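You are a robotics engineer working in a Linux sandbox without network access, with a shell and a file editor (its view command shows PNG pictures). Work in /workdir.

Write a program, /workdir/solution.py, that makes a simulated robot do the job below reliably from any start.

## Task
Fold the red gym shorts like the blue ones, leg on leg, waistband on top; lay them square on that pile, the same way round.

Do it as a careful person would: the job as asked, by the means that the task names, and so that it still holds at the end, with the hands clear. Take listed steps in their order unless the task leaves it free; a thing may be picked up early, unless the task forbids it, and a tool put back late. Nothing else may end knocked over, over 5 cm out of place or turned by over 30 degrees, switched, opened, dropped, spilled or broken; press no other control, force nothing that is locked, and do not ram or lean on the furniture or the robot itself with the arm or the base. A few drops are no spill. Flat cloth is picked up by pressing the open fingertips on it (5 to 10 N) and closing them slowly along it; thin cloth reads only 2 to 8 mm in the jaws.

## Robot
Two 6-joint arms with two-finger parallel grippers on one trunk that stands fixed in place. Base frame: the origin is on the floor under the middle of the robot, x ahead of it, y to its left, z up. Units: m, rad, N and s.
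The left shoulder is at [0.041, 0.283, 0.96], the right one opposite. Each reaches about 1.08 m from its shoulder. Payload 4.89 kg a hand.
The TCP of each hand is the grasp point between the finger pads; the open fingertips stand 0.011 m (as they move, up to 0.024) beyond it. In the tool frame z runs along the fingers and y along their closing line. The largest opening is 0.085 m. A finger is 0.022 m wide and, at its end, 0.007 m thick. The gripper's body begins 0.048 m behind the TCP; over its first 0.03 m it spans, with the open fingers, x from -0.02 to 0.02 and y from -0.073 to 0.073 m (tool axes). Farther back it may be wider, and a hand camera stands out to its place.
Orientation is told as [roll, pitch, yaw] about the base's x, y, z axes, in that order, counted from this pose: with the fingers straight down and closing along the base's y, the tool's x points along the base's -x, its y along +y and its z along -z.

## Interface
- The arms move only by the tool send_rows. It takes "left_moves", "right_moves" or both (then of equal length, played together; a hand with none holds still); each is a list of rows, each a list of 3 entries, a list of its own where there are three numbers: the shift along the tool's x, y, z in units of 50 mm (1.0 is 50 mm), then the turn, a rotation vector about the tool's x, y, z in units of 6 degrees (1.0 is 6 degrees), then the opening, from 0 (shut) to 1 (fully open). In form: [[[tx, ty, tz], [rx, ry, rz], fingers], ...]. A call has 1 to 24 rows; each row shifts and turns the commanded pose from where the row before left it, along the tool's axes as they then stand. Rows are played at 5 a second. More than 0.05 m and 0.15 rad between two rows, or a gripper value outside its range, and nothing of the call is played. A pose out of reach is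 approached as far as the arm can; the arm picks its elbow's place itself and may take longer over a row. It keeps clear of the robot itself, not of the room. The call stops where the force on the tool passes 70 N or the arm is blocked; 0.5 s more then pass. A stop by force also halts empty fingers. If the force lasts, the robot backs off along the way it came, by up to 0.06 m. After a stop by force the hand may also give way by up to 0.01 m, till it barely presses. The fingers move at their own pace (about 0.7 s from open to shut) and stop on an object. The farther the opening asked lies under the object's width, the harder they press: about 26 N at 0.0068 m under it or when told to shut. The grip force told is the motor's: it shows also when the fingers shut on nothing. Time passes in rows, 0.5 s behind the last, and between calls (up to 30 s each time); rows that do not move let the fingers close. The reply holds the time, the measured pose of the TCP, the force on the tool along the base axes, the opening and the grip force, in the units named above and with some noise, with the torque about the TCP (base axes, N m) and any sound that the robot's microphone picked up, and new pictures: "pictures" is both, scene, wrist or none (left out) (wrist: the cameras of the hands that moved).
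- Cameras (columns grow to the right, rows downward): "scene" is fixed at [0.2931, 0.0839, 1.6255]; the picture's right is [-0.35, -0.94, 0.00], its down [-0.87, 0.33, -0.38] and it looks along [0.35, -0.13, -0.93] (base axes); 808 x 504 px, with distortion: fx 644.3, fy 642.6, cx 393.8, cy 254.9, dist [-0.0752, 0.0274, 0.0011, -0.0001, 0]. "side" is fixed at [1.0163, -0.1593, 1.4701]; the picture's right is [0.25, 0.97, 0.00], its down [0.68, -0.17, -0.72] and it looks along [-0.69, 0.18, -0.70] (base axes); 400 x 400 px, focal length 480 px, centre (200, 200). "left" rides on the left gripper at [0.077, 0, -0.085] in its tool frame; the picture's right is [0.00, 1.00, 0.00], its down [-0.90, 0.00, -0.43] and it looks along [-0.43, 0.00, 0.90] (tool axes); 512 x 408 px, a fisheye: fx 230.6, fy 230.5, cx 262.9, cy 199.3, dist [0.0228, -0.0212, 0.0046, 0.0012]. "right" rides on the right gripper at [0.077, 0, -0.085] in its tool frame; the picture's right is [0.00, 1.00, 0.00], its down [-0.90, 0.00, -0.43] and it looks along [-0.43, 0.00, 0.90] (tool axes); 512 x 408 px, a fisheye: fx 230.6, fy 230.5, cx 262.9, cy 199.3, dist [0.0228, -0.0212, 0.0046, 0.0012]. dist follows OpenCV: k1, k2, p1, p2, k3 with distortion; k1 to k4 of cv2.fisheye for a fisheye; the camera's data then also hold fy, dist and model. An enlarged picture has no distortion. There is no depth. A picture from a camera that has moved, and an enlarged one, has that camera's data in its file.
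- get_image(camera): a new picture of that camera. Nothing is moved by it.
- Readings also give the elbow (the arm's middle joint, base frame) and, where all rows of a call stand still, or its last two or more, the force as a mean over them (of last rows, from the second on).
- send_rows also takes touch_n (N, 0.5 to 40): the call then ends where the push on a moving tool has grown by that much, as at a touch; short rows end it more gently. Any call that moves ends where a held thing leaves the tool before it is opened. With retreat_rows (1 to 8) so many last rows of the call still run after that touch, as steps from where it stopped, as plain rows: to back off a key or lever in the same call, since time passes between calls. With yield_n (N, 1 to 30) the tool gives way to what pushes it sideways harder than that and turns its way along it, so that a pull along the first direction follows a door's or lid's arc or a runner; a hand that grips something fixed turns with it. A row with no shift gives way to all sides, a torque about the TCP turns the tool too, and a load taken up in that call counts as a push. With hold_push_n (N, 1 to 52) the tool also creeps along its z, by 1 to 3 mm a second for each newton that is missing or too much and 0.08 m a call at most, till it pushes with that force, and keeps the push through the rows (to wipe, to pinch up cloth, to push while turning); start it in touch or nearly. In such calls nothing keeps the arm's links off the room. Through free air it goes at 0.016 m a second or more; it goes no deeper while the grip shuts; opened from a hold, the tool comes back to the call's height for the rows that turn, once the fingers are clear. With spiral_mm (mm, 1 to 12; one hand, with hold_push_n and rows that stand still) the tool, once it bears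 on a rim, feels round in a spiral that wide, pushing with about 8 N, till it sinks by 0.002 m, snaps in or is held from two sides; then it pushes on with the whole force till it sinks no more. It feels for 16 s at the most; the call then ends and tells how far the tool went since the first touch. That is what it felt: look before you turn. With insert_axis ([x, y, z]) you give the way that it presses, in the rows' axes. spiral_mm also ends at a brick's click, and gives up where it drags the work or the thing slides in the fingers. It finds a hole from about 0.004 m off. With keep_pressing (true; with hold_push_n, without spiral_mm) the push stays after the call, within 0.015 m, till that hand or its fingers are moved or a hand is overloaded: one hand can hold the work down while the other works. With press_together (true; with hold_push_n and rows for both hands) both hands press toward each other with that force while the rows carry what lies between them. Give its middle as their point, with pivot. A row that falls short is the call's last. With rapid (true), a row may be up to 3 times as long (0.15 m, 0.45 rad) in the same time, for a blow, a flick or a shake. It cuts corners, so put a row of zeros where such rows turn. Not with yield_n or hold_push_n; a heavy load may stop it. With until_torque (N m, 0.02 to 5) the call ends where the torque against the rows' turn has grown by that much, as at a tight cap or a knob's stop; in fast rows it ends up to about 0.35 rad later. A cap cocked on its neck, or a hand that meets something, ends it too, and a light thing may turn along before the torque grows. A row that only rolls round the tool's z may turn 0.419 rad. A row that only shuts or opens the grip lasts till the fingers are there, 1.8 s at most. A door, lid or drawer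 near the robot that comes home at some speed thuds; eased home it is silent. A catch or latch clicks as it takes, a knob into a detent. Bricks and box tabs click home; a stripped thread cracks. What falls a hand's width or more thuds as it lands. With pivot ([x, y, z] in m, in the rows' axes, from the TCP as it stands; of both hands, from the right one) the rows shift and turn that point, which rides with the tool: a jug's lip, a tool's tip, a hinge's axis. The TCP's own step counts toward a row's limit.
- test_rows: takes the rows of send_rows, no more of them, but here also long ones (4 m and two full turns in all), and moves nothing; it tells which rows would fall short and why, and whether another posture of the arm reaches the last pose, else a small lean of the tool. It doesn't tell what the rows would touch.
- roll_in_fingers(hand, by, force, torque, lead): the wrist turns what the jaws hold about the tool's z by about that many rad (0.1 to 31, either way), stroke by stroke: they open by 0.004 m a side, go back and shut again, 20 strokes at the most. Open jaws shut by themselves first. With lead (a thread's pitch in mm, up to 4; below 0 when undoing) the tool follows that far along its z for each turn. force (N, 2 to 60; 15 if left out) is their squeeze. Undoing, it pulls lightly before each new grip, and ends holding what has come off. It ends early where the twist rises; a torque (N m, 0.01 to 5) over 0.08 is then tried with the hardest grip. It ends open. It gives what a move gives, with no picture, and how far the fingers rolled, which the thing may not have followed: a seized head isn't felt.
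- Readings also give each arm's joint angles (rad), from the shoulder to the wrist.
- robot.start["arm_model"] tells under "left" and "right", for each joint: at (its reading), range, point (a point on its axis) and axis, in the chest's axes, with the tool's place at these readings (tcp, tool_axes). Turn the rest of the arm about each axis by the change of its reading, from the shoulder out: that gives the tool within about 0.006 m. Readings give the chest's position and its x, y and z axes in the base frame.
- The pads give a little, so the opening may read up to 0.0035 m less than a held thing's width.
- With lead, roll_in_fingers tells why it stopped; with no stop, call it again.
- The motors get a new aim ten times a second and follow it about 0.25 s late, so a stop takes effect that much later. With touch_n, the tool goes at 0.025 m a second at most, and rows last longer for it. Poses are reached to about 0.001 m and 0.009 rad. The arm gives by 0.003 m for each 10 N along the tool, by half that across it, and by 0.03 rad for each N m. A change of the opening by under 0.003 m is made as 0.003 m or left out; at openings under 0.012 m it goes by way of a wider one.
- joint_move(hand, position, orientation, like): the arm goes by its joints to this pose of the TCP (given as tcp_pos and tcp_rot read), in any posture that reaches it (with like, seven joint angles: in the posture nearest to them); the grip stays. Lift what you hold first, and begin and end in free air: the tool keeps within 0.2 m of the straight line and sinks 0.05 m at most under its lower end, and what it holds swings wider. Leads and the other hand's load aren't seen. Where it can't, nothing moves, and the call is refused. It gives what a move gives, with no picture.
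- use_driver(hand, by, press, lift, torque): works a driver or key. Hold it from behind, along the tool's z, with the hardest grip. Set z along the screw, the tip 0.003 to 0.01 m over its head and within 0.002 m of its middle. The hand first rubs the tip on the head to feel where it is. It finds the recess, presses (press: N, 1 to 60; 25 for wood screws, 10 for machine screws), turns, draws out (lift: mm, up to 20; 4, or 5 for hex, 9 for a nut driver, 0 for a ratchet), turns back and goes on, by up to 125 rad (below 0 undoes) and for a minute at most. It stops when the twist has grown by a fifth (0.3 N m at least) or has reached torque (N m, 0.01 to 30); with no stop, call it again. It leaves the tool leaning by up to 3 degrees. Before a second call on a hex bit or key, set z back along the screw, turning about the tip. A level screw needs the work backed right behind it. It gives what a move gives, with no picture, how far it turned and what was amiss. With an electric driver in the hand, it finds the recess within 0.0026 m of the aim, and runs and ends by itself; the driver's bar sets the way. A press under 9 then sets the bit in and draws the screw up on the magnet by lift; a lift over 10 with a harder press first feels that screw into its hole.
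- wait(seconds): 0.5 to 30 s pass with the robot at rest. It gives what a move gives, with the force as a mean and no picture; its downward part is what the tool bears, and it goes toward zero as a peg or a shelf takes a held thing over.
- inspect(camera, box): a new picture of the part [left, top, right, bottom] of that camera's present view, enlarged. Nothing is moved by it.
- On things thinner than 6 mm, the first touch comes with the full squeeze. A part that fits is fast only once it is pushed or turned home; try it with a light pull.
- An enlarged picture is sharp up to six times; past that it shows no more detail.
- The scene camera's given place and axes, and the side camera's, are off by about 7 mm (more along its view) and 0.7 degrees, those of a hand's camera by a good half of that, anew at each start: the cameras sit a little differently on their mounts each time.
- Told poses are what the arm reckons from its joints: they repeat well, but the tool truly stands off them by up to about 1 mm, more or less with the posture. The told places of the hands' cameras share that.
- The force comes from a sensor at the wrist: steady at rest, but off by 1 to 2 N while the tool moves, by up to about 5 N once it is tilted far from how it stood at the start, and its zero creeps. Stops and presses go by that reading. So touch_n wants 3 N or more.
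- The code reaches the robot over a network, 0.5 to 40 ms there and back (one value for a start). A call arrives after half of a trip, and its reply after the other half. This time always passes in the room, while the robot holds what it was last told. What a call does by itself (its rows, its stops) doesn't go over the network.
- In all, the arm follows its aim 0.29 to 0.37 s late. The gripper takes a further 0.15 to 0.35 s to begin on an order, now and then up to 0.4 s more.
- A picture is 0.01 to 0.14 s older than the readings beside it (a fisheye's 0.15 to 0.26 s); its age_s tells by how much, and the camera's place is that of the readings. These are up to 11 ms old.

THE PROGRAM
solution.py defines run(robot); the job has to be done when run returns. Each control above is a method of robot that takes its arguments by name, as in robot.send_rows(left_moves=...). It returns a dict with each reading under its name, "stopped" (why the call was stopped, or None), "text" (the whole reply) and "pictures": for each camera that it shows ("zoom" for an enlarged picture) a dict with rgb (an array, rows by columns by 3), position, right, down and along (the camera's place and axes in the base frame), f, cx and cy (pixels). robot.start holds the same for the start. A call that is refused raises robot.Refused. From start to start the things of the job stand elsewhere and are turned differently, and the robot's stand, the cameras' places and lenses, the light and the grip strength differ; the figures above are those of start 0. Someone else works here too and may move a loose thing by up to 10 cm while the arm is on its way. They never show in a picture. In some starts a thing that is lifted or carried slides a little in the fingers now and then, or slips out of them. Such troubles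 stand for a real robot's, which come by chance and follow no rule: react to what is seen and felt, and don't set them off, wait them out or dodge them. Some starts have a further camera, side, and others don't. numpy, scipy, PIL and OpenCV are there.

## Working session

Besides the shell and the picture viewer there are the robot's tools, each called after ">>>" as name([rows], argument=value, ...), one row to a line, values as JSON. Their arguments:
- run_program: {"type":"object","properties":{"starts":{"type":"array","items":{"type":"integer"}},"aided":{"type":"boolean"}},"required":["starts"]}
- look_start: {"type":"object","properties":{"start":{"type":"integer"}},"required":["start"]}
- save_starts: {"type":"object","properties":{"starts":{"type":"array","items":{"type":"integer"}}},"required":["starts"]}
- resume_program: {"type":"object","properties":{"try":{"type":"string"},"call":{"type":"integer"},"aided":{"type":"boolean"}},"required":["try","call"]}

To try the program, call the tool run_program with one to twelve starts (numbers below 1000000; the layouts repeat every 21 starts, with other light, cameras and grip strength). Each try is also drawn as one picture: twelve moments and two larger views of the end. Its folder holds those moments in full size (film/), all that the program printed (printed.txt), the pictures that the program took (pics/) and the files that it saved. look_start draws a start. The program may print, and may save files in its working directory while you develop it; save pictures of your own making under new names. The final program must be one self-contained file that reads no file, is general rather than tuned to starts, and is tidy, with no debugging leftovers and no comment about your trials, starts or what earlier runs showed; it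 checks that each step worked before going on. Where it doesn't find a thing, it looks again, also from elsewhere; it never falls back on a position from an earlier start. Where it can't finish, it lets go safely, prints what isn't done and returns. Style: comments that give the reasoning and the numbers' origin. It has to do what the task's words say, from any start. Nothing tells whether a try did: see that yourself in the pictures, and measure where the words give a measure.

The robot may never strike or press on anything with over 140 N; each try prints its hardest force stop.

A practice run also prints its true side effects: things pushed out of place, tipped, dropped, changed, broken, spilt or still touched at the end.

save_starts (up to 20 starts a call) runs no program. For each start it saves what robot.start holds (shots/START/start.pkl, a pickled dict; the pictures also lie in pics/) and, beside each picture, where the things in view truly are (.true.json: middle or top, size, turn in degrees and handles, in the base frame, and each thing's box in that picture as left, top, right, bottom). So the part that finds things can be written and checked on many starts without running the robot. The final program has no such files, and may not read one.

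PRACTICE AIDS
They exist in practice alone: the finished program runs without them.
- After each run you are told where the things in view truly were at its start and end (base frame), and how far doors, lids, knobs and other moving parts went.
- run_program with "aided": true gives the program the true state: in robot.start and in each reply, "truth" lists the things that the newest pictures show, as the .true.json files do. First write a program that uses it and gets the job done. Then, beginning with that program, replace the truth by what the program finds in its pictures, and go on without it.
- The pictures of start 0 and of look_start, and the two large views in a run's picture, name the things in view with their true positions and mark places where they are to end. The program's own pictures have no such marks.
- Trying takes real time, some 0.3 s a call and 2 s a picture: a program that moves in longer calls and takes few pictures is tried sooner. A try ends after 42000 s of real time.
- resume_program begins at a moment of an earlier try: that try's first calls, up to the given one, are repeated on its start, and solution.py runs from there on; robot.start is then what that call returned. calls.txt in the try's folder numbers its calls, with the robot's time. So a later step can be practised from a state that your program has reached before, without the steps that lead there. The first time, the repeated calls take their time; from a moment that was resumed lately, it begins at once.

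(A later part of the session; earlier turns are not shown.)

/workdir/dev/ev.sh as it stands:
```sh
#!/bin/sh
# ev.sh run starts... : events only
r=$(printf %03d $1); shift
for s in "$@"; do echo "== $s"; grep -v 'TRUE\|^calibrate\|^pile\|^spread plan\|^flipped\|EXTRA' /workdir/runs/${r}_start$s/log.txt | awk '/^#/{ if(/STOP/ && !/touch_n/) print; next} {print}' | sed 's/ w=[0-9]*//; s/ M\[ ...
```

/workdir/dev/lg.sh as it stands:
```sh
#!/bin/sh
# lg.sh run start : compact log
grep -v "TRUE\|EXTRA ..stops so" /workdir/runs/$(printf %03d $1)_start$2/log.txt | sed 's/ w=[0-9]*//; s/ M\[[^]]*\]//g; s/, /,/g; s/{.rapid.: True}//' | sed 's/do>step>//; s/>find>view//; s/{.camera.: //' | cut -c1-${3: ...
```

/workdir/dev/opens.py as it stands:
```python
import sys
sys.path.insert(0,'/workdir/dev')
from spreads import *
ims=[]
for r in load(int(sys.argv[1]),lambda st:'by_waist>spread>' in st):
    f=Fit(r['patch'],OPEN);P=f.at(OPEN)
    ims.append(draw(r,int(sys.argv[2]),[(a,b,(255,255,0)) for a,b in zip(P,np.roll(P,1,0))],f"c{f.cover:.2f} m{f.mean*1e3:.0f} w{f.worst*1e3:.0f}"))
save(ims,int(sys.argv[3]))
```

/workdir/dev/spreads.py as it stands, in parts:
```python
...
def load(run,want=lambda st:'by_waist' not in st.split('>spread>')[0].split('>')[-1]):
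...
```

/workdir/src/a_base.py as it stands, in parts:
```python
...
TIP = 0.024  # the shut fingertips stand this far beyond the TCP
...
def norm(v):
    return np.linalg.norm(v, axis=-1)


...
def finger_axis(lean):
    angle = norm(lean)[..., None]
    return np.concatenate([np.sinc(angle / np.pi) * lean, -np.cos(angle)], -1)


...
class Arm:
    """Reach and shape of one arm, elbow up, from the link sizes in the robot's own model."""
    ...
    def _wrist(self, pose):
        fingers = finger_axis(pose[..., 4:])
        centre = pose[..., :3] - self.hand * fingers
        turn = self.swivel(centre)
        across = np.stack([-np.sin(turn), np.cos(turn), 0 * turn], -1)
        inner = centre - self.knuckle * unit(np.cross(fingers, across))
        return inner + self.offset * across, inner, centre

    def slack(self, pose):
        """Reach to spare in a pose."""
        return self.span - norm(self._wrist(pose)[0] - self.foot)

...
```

View /tmp/a.png

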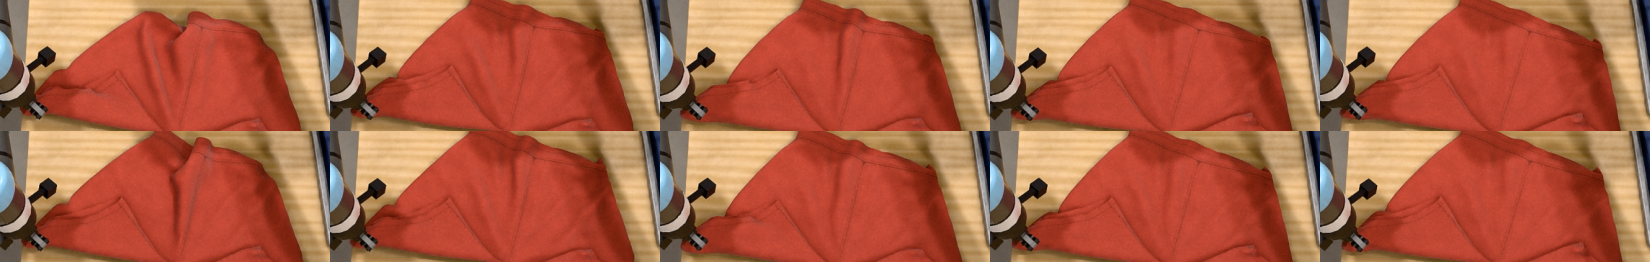

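```bash
cd /workdir && for s in 21 22 29 24 26 27; do echo == $s; dev/lg.sh 19 $s 230 | grep 'lay_on_pile>\(take\|hang\|lay\)' | head -6 | tail -5| sed 's/lay_on_pile>//'; done; dev/ev.sh 19 21 35
```

```text
== 21
#146 t=359.9 take>pinch n=6  l[0.797,0.076,0.781] F[-0.1,0.1,0.2] w0.0452 r[0.669,-0.106,0.783] F[0.0,-0.2,2.4] w0.0455 
#147 t=366.3 take>pinch n=5 {'hold_push_n': 10} l[0.8,0.074,0.778] F[0.2,-1.2,9.7] w0.0036 r[0.669,-0.106,0.778] F[-0.2,1.3,8.8] w0.0033 
#148 t=371.5 hang>carry n=23  l[0.855,0.543,1.098] F[-0.7,-1.2,-0.6] w0.0036 r[0.703,0.352,1.095] F[-0.6,2.2,-1.8] w0.0026 
#149 t=374.6 lay>carry n=12  l[1.062,0.372,0.823] F[-1.5,0.3,0.1] w0.0033 r[0.917,0.184,0.819] F[-2.3,1.9,0.3] w0.0026 
#150 t=376.0 lay>let_go>grip n=1  l[1.062,0.372,0.823] F[0.1,1.0,-0.1] w0.0403 r[0.917,0.184,0.819] F[-1.5,-0.2,0.0] w0.0399 
== 22
#139 t=363.5 take>pinch n=6  l[0.762,0.127,0.782] F[0.1,0.1,0.8] w0.0452 r[0.813,-0.102,0.783] F[0.1,0.6,0.6] w0.0449 
#140 t=370.0 take>pinch n=5 {'hold_push_n': 10} l[0.762,0.127,0.778] F[-2.1,1.2,9.5] w0.0074 r[0.814,-0.102,0.779] F[0.7,0.6,10.5] w0.007 
#141 t=375.4 hang>carry n=24  l[0.44,0.551,1.102] F[0.5,-2.5,-0.7] w0.0043 r[0.474,0.312,1.102] F[-0.1,2.7,-2.2] w0.0039 
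#142 t=379.1 lay>carry n=12  l[0.712,0.592,0.821] F[-0.4,-2.6,0.6] w0.0043 r[0.739,0.347,0.822] F[-2.7,3.1,1.7] w0.0035 
#143 t=381.5 lay>let_go>grip n=1  l[0.711,0.594,0.822] F[-0.1,0.0,-0.7] w0.0406 r[0.738,0.348,0.824] F[0.3,0.4,-0.2] w0.0406 
== 29
#155 t=414.4 take>pinch n=6  l[0.752,0.289,0.783] F[0.1,0.0,0.4] w0.0451 r[0.694,0.068,0.784] F[-0.9,-0.1,4.4] w0.0456 
#156 t=420.9 take>pinch n=5 {'hold_push_n': 10} l[0.753,0.288,0.779] F[-1.0,-1.7,8.9] w0.0041 r[0.695,0.068,0.779] F[0.9,0.1,10.2] w0.0089 
#157 t=426.0 hang>carry n=22  l[0.478,0.674,1.102] F[0.7,-1.0,-0.8] w0.0036 r[0.461,0.434,1.096] F[0.3,0.2,-1.5] w0.0024 
#158 t=429.2 lay>carry n=12  l[0.753,0.658,0.822] F[-0.7,-1.6,1.2] w0.0036 r[0.73,0.411,0.817] F[-2.1,2.9,0.3] w0.0029 
#159 t=430.7 lay>let_go>grip n=1  l[0.754,0.659,0.822] F[0.3,0.1,0.3] w0.0396 r[0.73,0.411,0.819] F[-0.4,0.8,2.2] w0.0401 
== 24
#95 t=227.9 take>pinch n=6  l[0.766,0.08,0.783] F[-0.5,0.1,1.0] w0.0448 r[0.777,-0.147,0.782] F[-1.2,0.1,0.7] w0.0452 
#96 t=231.5 take>pinch n=5 {'hold_push_n': 10} l[0.767,0.08,0.779] F[1.1,0.3,10.0] w0.0064 r[0.778,-0.146,0.78] F[0.4,0.1,10.7] w0.01 
#97 t=236.7 hang>carry n=23  l[0.593,0.53,1.099] F[-0.7,-2.1,-0.5] w0.006 r[0.555,0.296,1.1] F[-0.3,2.2,-1.6] w0.0064 
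#98 t=239.7 lay>carry n=12  l[0.862,0.484,0.825] F[-2.9,-1.2,4.0] w0.0064 r[0.818,0.25,0.824] F[-2.5,2.3,3.0] w0.0064 
#99 t=241.6 lay>let_go>grip n=1  l[0.863,0.485,0.824] F[-0.2,0.0,0.4] w0.0404 r[0.818,0.25,0.824] F[-0.6,0.8,0.3] w0.0404 
== 26
#145 t=397.8 take>pinch n=6  l[0.716,0.098,0.783] F[0.3,-0.3,-0.4] w0.0451 r[0.749,-0.135,0.783] F[-0.8,1.0,1.2] w0.0451 
#146 t=402.3 take>pinch n=5 {'hold_push_n': 10} l[0.718,0.097,0.778] F[0.8,-0.8,10.3] w0.01 r[0.749,-0.135,0.78] F[-0.8,2.6,10.7] w0.0084 
#147 t=407.4 hang>carry n=22  l[0.538,0.503,1.103] F[0.3,-1.5,-1.4] w0.0096 r[0.513,0.269,1.097] F[0.3,1.3,-0.5] w0.0065 
#148 t=410.5 lay>carry n=12  l[0.809,0.475,0.824] F[-2.2,-3.3,0.6] w0.0096 r[0.78,0.233,0.825] F[-2.7,3.7,4.9] w0.0067 
#149 t=412.9 lay>let_go>grip n=1  l[0.809,0.476,0.824] F[-0.2,-0.7,-0.5] w0.0396 r[0.78,0.234,0.826] F[-0.1,0.4,0.4] w0.0404 
== 27
#179 t=459.1 take>pinch n=6  l[0.828,0.092,0.782] F[-0.3,0.1,0.2] w0.0451 r[0.853,-0.15,0.783] F[-0.7,0.8,2.0] w0.0449 
#180 t=462.9 take>pinch n=5 {'hold_push_n': 10} l[0.829,0.091,0.778] F[-0.6,-0.1,11.2] w0.0041 r[0.854,-0.15,0.778] F[-1.4,-0.2,11.5] w0.0091 
#181 t=468.2 hang>carry n=23  l[0.607,0.534,1.103] F[-0.7,-1.6,-1.4] w0.0041 r[0.588,0.285,1.099] F[-0.9,1.6,-0.9] w0.0089 
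#182 t=471.2 lay>carry n=12  l[0.88,0.517,0.824] F[-2.2,-3.8,0.7] w0.0041 r[0.853,0.261,0.82] F[-1.9,4.5,3.2] w0.0053 
#183 t=473.6 lay>let_go>grip n=1  l[0.88,0.515,0.824] F[-0.9,-0.2,-0.1] w0.0401 r[0.854,0.261,0.822] F[-1.1,-0.6,2.6] w0.0408 
== 21

STEP heap 44.7 | span 0.658
STEP spread 124.4 | seen [0.708 0.042 0.158] | span 0.331
STEP open 153.6 | seen [0.935 0.007 0.031] | BACK: the fingers did not get hold of the cloth.
STEP open 156.4 | seen [0.933 0.007 0.031] | BACK: the fingers did not get hold of the cloth.
STEP heap 158.8 | span 0.508
STEP spread 233.8 | seen [0.614 0.048 0.207] | span 0.619
STEP spread 269.2 | seen [0.691 0.043 0.175] | span 0.341
STEP open 301.4 | seen [0.965 0.005 0.021] | fold ('left','right') 0.16 0.7 [[0.026,-0.013],[0.035,0.022]] | seen half [0.977 0.005 0.013]
STEP halved 321.3 | lay plans [(None,0.0082,0.08),(([0.44,0.04,2.49]),0.006,0.08),(None,0.0082,0.1),(([0.44,0.04,2.49]),0.006,0.1)] | slid [0.436 0.034 2.523] [0.97 0.005 0.013] | RES beyond fold,crotch,waist,seam [ 0.007 0.095 0.037 -0.008] turn -0.101 [1.2516 0.0209 0.0861 0. ] | BACK: the shorts do not lie square on the pile.
STEP heap 383.1 | span 0.48 | FAILED the shorts would not come out neatly folded
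== 35

STEP heap 43.2 | span 0.461
STEP spread 157.3 | seen [0.727 0.035 0.143] | span 0.574
STEP spread 185.3 | seen [0.636 0.045 0.211] | span 0.336
STEP open 218.7 | seen [0.882 0.015 0.08 ] | span 0.353
STEP open 253.9 | seen [0.941 0.009 0.04 ] | span 0.349
STEP open 291.2 | seen [0.95 0.008 0.033] | fold ('right','left') 0.0 0.7 [[0.006,-0.004],[0.015,0.0]] | BACK: the hands did not get to their goal.
STEP heap 304.3 | span 0.506
STEP spread 397.8 | seen [0.681 0.038 0.148] | span 0.317 | FAILED the shorts would not come out neatly folded
```

```bash
cd /workdir && grep -A3 'fold_legs>carry' runs/019_start35/log.txt | cut -c1-700; grep 'spread plan' runs/019_start21/log.txt runs/019_start35/log.txt;  python3 dev/opens.py 19 300 6
```

```text
#113 t=301.9 w=3433 do>step>go_on_from_open>fold_legs>carry n=12  l[0.641, -0.069, 1.013] F[0.5, -0.8, -0.8] M[0.01, 0.05, -0.01] w0.0035 r[0.636, -0.391, 0.958] F[0.4, 0.7, -0.1] M[-0.01, 0.04, 0.0] w0.0026 
    TRUE [[0.356, -0.02, 0.766], [0.641, -0.051, 0.99], [0.668, -0.453, 0.92], [0.486, -0.461, 0.764]] [0.65, -0.478, 0.769] 0.54 1.013
#114 get_image do>step>go_on_from_open>fold_legs>lower_seam>picture {'camera': 'right'}
#115 get_image do>step>go_on_from_open>fold_legs>lower_seam>picture {'camera': 'left'}
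--
#116 t=304.3 w=3485 do>step>go_on_from_open>fold_legs>carry n=11  l[0.388, -0.074, 0.812] F[-3.1, -1.9, -1.9] M[-0.05, -0.61, 0.02] w0.0035 r[0.471, -0.392, 0.823] F[0.8, 0.2, 1.4] M[0.2, 0.32, 0.12] w0.0026 
    EXTRA ["right hand out of reach, approached as far as the arm can: row 9 (row 9: the arm would meet the robot's body; short by 0.023 m and 0.017 rad)"]
    TRUE [[0.356, -0.02, 0.766], [0.403, -0.056, 0.793], [0.496, -0.462, 0.8], [0.485, -0.462, 0.764]] [0.633, -0.478, 0.77] 0.46 0.818
Going back a step: the hands did not get to their goal.
runs/019_start21/log.txt:spread plan [0.51  0.136 2.749] 0.0163 room 0.005
runs/019_start21/log.txt:spread plan [ 0.918 -0.08   5.76 ] 0.0098 room 0.014
runs/019_start21/log.txt:spread plan [ 0.918 -0.08   5.76 ] 0.0098 room 0.014
runs/019_start21/log.txt:spread plan [0.51  0.136 2.749] 0.0163 room 0.005
runs/019_start21/log.txt:spread plan [ 0.918 -0.08   5.76 ] 0.0098 room 0.014
runs/019_start21/log.txt:spread plan [ 0.918 -0.08   5.76 ] 0.0098 room 0.014
runs/019_start21/log.txt:spread plan [ 0.918 -0.08   5.76 ] 0.0098 room 0.014
runs/019_start21/log.txt:spread plan [ 0.918 -0.08   5.76 ] 0.0098 room 0.014
runs/019_start21/log.txt:spread plan [0.51  0.136 2.749] 0.0163 room 0.005
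runs/019_start21/log.txt:spread plan [ 0.918 -0.08   5.76 ] 0.0125 room 0.014
runs/019_start35/log.txt:spread plan [ 0.654 -0.44   4.712] 0.0063 room 0.022
runs/019_start35/log.txt:spread plan [ 0.438 -0.296  3.403] 0.0024 room 0.036
runs/019_start35/log.txt:spread plan [ 0.654 -0.464  4.712] 0.0033 room 0.039
runs/019_start35/log.txt:spread plan [ 0.438 -0.296  3.403] 0.0019 room 0.036
runs/019_start35/log.txt:spread plan [ 0.654 -0.464  4.712] 0.003 room 0.045
runs/019_start35/log.txt:spread plan [ 0.414 -0.296  3.272] 0.0009 room 0.043
runs/019_start35/log.txt:spread plan [ 0.414 -0.296  3.272] 0.0009 room 0.043
runs/019_start35/log.txt:spread plan [ 0.414 -0.296  3.272] 0.0009 room 0.043
runs/019_start35/log.txt:spread plan [ 0.654 -0.464  4.712] 0.003 room 0.045
runs/019_start35/log.txt:spread plan [ 0.654 -0.464  4.712] 0.003 room 0.045
runs/019_start35/log.txt:spread plan [ 0.654 -0.464  4.712] 0.003 room 0.045
runs/019_start35/log.txt:spread plan [ 0.414 -0.296  3.272] 0.0009 room 0.043
runs/019_start35/log.txt:spread plan [ 0.654 -0.464  4.712] 0.003 room 0.045
```

View /tmp/a.png

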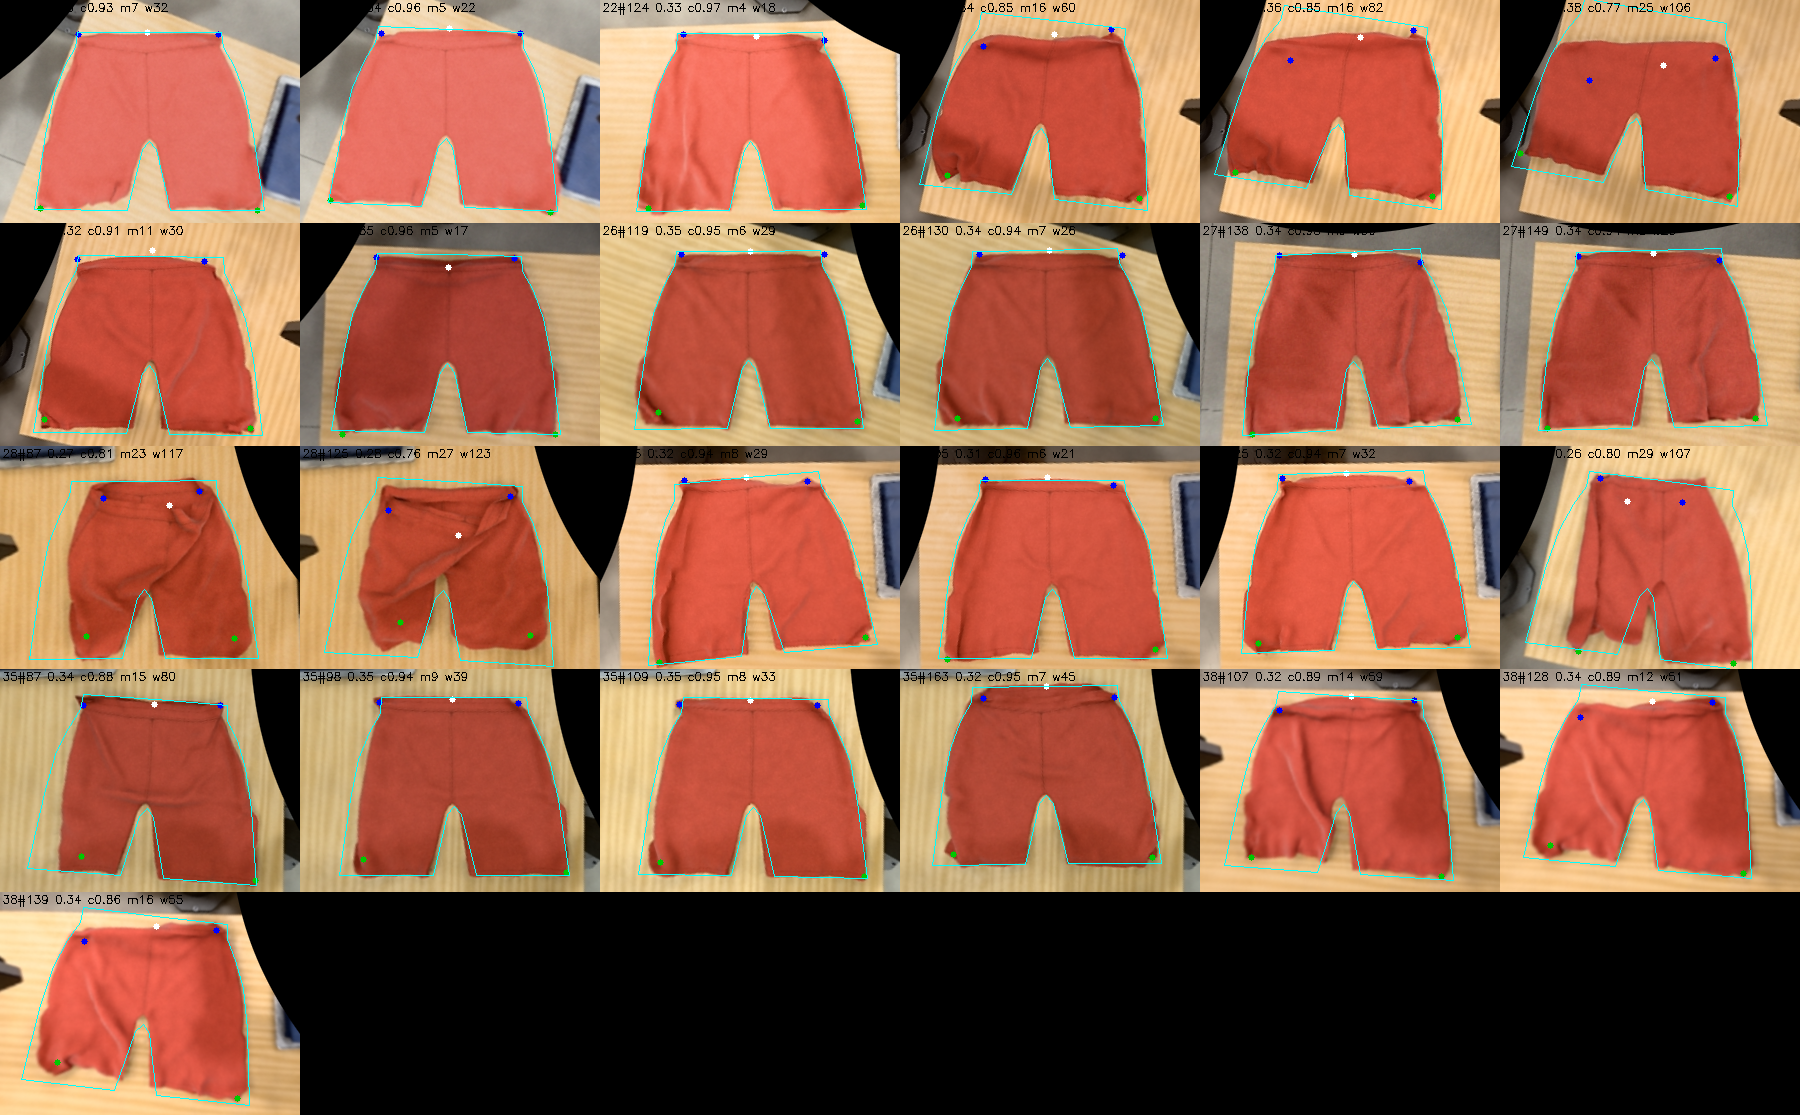

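```bash
cd /workdir && rm -rf src_v3 && cp -r src src_v3 && python3 - <<'E'
import pickle
exec(open('src/a_base.py').read())
st=pickle.load(open('runs/019_start35/my/start.pkl','rb'))
for h,tcp in (('right',(0.471,-0.392,0.823)),('left',(0.388,-0.074,0.812))):
    a=Arm(h,st);lean=np.array([0.68,0]);p=np.r_[np.array(tcp)+TIP*finger_axis(lean),0,lean]
    w,i,c=a._wrist(p);print(h,a.foot,a.hand,a.knuckle,a.offset,w.round(3),i.round(3),c.round(3),norm(c[:2]-a.foot[:2]),norm(i[:2]-a.foot[:2]),norm(w-a.foot),a.slack(p),a.span)
E
cat dev/fake.py dev/all.sh dev/opens.py; grep -l "meet the robot" runs/*/log.txt
```

```text
right [ 0.0601 -0.4201  0.96  ] 0.26597334 0.10000283000000003 -0.13397279999999998 [ 0.19  -0.48   0.952] [ 0.246 -0.358  0.952] [ 0.319 -0.392  1.011] 0.2602702025064739 0.1956113596197345 0.14275710079401005 0.6661542051198235 0.8089113059138335
left [0.0601 0.4199 0.96  ] 0.26612834 0.10001621000000004 0.13398945999999998 [0.295 0.077 0.959] [0.184 0.001 0.959] [ 0.236 -0.074  1.   ] 0.524204750473779 0.4368693261290575 0.4158163853545019 0.39313248498221814 0.80894887033672
"""Kinematic stand-in for the robot: the cloth is drawn wherever the program expects it. Catches crashes and bad rows."""
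import pickle,numpy as np,cv2,sys,os,time,traceback
from scipy.spatial.transform import Rotation as Ro
M=pickle.load(open('/workdir/dev/maps.pkl','rb'))
class Fake:
    class Refused(Exception):pass
    def __init__(s,i,G):
        s.G=G;S=pickle.load(open('/workdir/runs/009_start10/my/start.pkl','rb'));s.start=dict(S);s.m=M[i]
        s.grid=G['Grid']((0.8,0),(0.8,1.5),0.002);s.red=s.m['heap'];s.band=None;s.blue=s.m['goal'].copy();s.redz=0.754
        s.p={h:np.array(S[h+'_tcp_pos']) for h in G['HANDS']};s.R={h:Ro.from_euler('xyz',S[h+'_tcp_rot']).as_matrix()@G['FINGERS_DOWN'] for h in s.p}
        s.w={h:0.085 for h in s.p};s.t=0;s.n=0
        s.cam={h:{k:((S['pictures'][h][k]-(s.p[h] if k=='position' else 0))@s.R[h]) for k in('position','right','down','along')} for h in s.p}
        s.body=G['Body'](s);J,B=G['Job'],G['Bench']
        for C,n in ((J,'look'),(B,'push_tray')):
            if not hasattr(C,'_'+n): setattr(C,'_'+n,getattr(C,n))
        def look(j,points,margin=0.05,height=0.004):
            P=np.array(points)
            if P.ndim==2 and (len(P)<30 or height>0.01):
                s.red=P;s.redz=0.75+height;s.band=None
                if len(P)==4:
                    s.n+=1
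                    if s.n==1: s.red=np.array([P[0],P[1],P[2]*.6+P[3]*.4,P[2]*.5+P[3]*.5])
                    else: s.red=np.array([P[0],(P[0]+P[1])*.43+(P[2]+P[3])*.07,P[1],P[2]*.8+P[1]*.13+P[0]*.07,P[3]*.8+P[0]*.13+P[1]*.07])
            return J._look(j,points,margin,height)
        def push(b,pushed):
            old=b.pile.copy();B._push_tray(b,pushed);s.blue+=b.pile-old;print('push',round(pushed,3),'cloth off tray',b.off_tray(s.red).min().round(3))
        J.look=look;B.push_tray=push
    def reply(s,st=None,pics={}):
        o=dict(stopped=st,text='t:',t=round(s.t,1),pictures=pics,truth=s.start['truth'])
        for h in s.p:
            o[h+'_tcp_pos']=s.p[h].round(4).tolist();o[h+'_tcp_rot']=Ro.from_matrix(s.R[h]@s.G['FINGERS_DOWN']).as_euler('xyz').round(3).tolist()
            o[h+'_grip_width']=round(s.w[h],4);o[h+'_contact_force']=[0,0,0]
        return o
    def send_rows(s,**k):
        hs=[h for h in s.p if h+'_moves' in k];n=len(k[hs[0]+'_moves']);assert 1<=n<=24 and all(len(k[h+'_moves'])==n for h in hs)
        m=3 if k.get('rapid') else 1;s.t+=0.5+n/5;worst=1;gap=1;low=1
        assert not(k.get('rapid') and k.get('hold_push_n'))
        for i in range(n):
            for h in hs:
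                t,r,g=k[h+'_moves'][i];t=np.array(t)*.05;r=np.radians(r)*6
                assert np.linalg.norm(t)<=.05*m and np.linalg.norm(r)<=.15*m and 0<=g<=1,(t,r,g)
                s.p[h]=s.p[h]+s.R[h]@t;s.R[h]=s.R[h]@Ro.from_rotvec(r).as_matrix();s.w[h]=g*.085 if g>0 else (.0045 if k.get('hold_push_n') or s.w[h]==.0045 else 0)
                if k.get('touch_n')==5 and len(hs)==1 and s.p[h][2]<0.772: s.p[h][2]=0.772;return s.reply('touch')
            s.body.reading=s.reply();P={h:s.body.pose(h) for h in s.p}
            low=min(low,*[min(P[h][2]+s.G['shorter'](s.w[h]),(s.body.arm[h].balls(P[h])[:,2]-s.G['Arm'].RADII)[[13,15,16,17]].min())-0.75 for h in hs])
            worst=min(worst,*[s.body.arm[h].slack(P[h]) for h in hs]);gap=min(gap,s.body.gap(**P))
        st='>'.join(x.name for x in traceback.extract_stack() if x.filename.endswith('solution.py') and x.name not in('run','send','move','main','do','step','f'))
        if worst<-0.006 or gap<0.03 or low<0: print('WARN slack %.3f gap %.3f low %.3f'%(worst,gap,low),st)
        if st.endswith('pinch') and k.get('hold_push_n'):
            q=[(round(float(np.linalg.norm(P[h][4:])),2),round(float(s.R[h][2,1]),2)) for h in hs]
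            if max(a for a,b in q)>0.3 or max(abs(b) for a,b in q)>0.03: print('slant,unlevel',q,st)
        return s.reply()
    def get_image(s,camera):
        if camera not in s.p: return s.reply()
        h=camera;c=dict(s.start['pictures'][h]);G=s.G
        for k,v in s.cam[h].items(): c[k]=s.R[h]@v+(s.p[h] if k=='position' else 0)
        v,u=np.indices((408,512));x=(u-c['cx'])/c['f'];y=(v-c['cy'])/c['fy'];td=np.hypot(x,y)+1e-9;th=td.copy();k=c['dist']
        for _ in range(4): a=th*th;th=td/(1+a*(k[0]+a*(k[1]+a*(k[2]+a*k[3]))))
        d=(np.sin(th)*x/td)[...,None]*c['right']+(np.sin(th)*y/td)[...,None]*c['down']+np.cos(th)[...,None]*c['along']
        im=np.full((408,512,3),110,np.uint8)
        L=[(s.m['table'],.75,(225,190,130)),(G['placed'](G['FOLDED']*[1,-1],s.blue),.786,(45,60,105)),(s.red,s.redz,(190,65,55))]
        if s.band is not None:
            n=0.0025*G['left_of'](G['unit'](s.band[1]-s.band[0]));L.append((np.vstack([s.band+n,s.band[::-1]-n]),s.redz,(160,55,46)))
        for poly,z,col in L:
            P=c['position'][:2]+d[...,:2]*((c['position'][2]-z)/np.maximum(-d[...,2],.01))[...,None]
            q=((P-s.grid.corner)/s.grid.cell).astype(np.float32)
            im[cv2.remap(s.grid.filled(poly).astype(np.uint8),q[...,1],q[...,0],0)>0]=col
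        c['rgb']=im
        return s.reply(pics={h:c})
if __name__=='__main__':
    os.makedirs('/tmp/fk%d'%os.getpid(),exist_ok=True);os.chdir('/tmp/fk%d'%os.getpid())
    G={};exec(compile(open('/workdir/solution.py').read(),'solution.py','exec'),G)
    for i in map(int,sys.argv[1:]):
        t=time.time();G['run'](Fake(i,G));print('==',i,round(time.time()-t,1),flush=True);os.system("grep -v '^#\\|TRUE%s' log.txt; grep '^#.* t=' log.txt|tail -1|cut -c1-20"%os.environ.get('HIDE',''))
#!/bin/sh
export HIDE='\|calibrate\|^pile\|variant\|^span\|^seen\|STEP\|flipped'"$H"
python dev/fake.py 0 1 2 3 5 6 7 8 9 > /tmp/f1.txt 2>&1 &
python dev/fake.py 10 11 13 14 15 16 17 18 19 20 > /tmp/f2.txt 2>&1; wait
cat /tmp/f1.txt /tmp/f2.txt | awk '/^==/{delete seen; n=0} /^spread plan/{n++; if(n<=3) next} !seen[$0]++' | sed 's/array//g' | cut -c1-${1:-200}
import sys
sys.path.insert(0,'/workdir/dev')
from spreads import *
ims=[]
for r in load(int(sys.argv[1]),lambda st:'by_waist>spread>' in st):
    f=Fit(r['patch'],OPEN);P=f.at(OPEN)
    ims.append(draw(r,int(sys.argv[2]),[(a,b,(255,255,0)) for a,b in zip(P,np.roll(P,1,0))],f"c{f.cover:.2f} m{f.mean*1e3:.0f} w{f.worst*1e3:.0f}"))
save(ims,int(sys.argv[3]))
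runs/019_start35/log.txt
```

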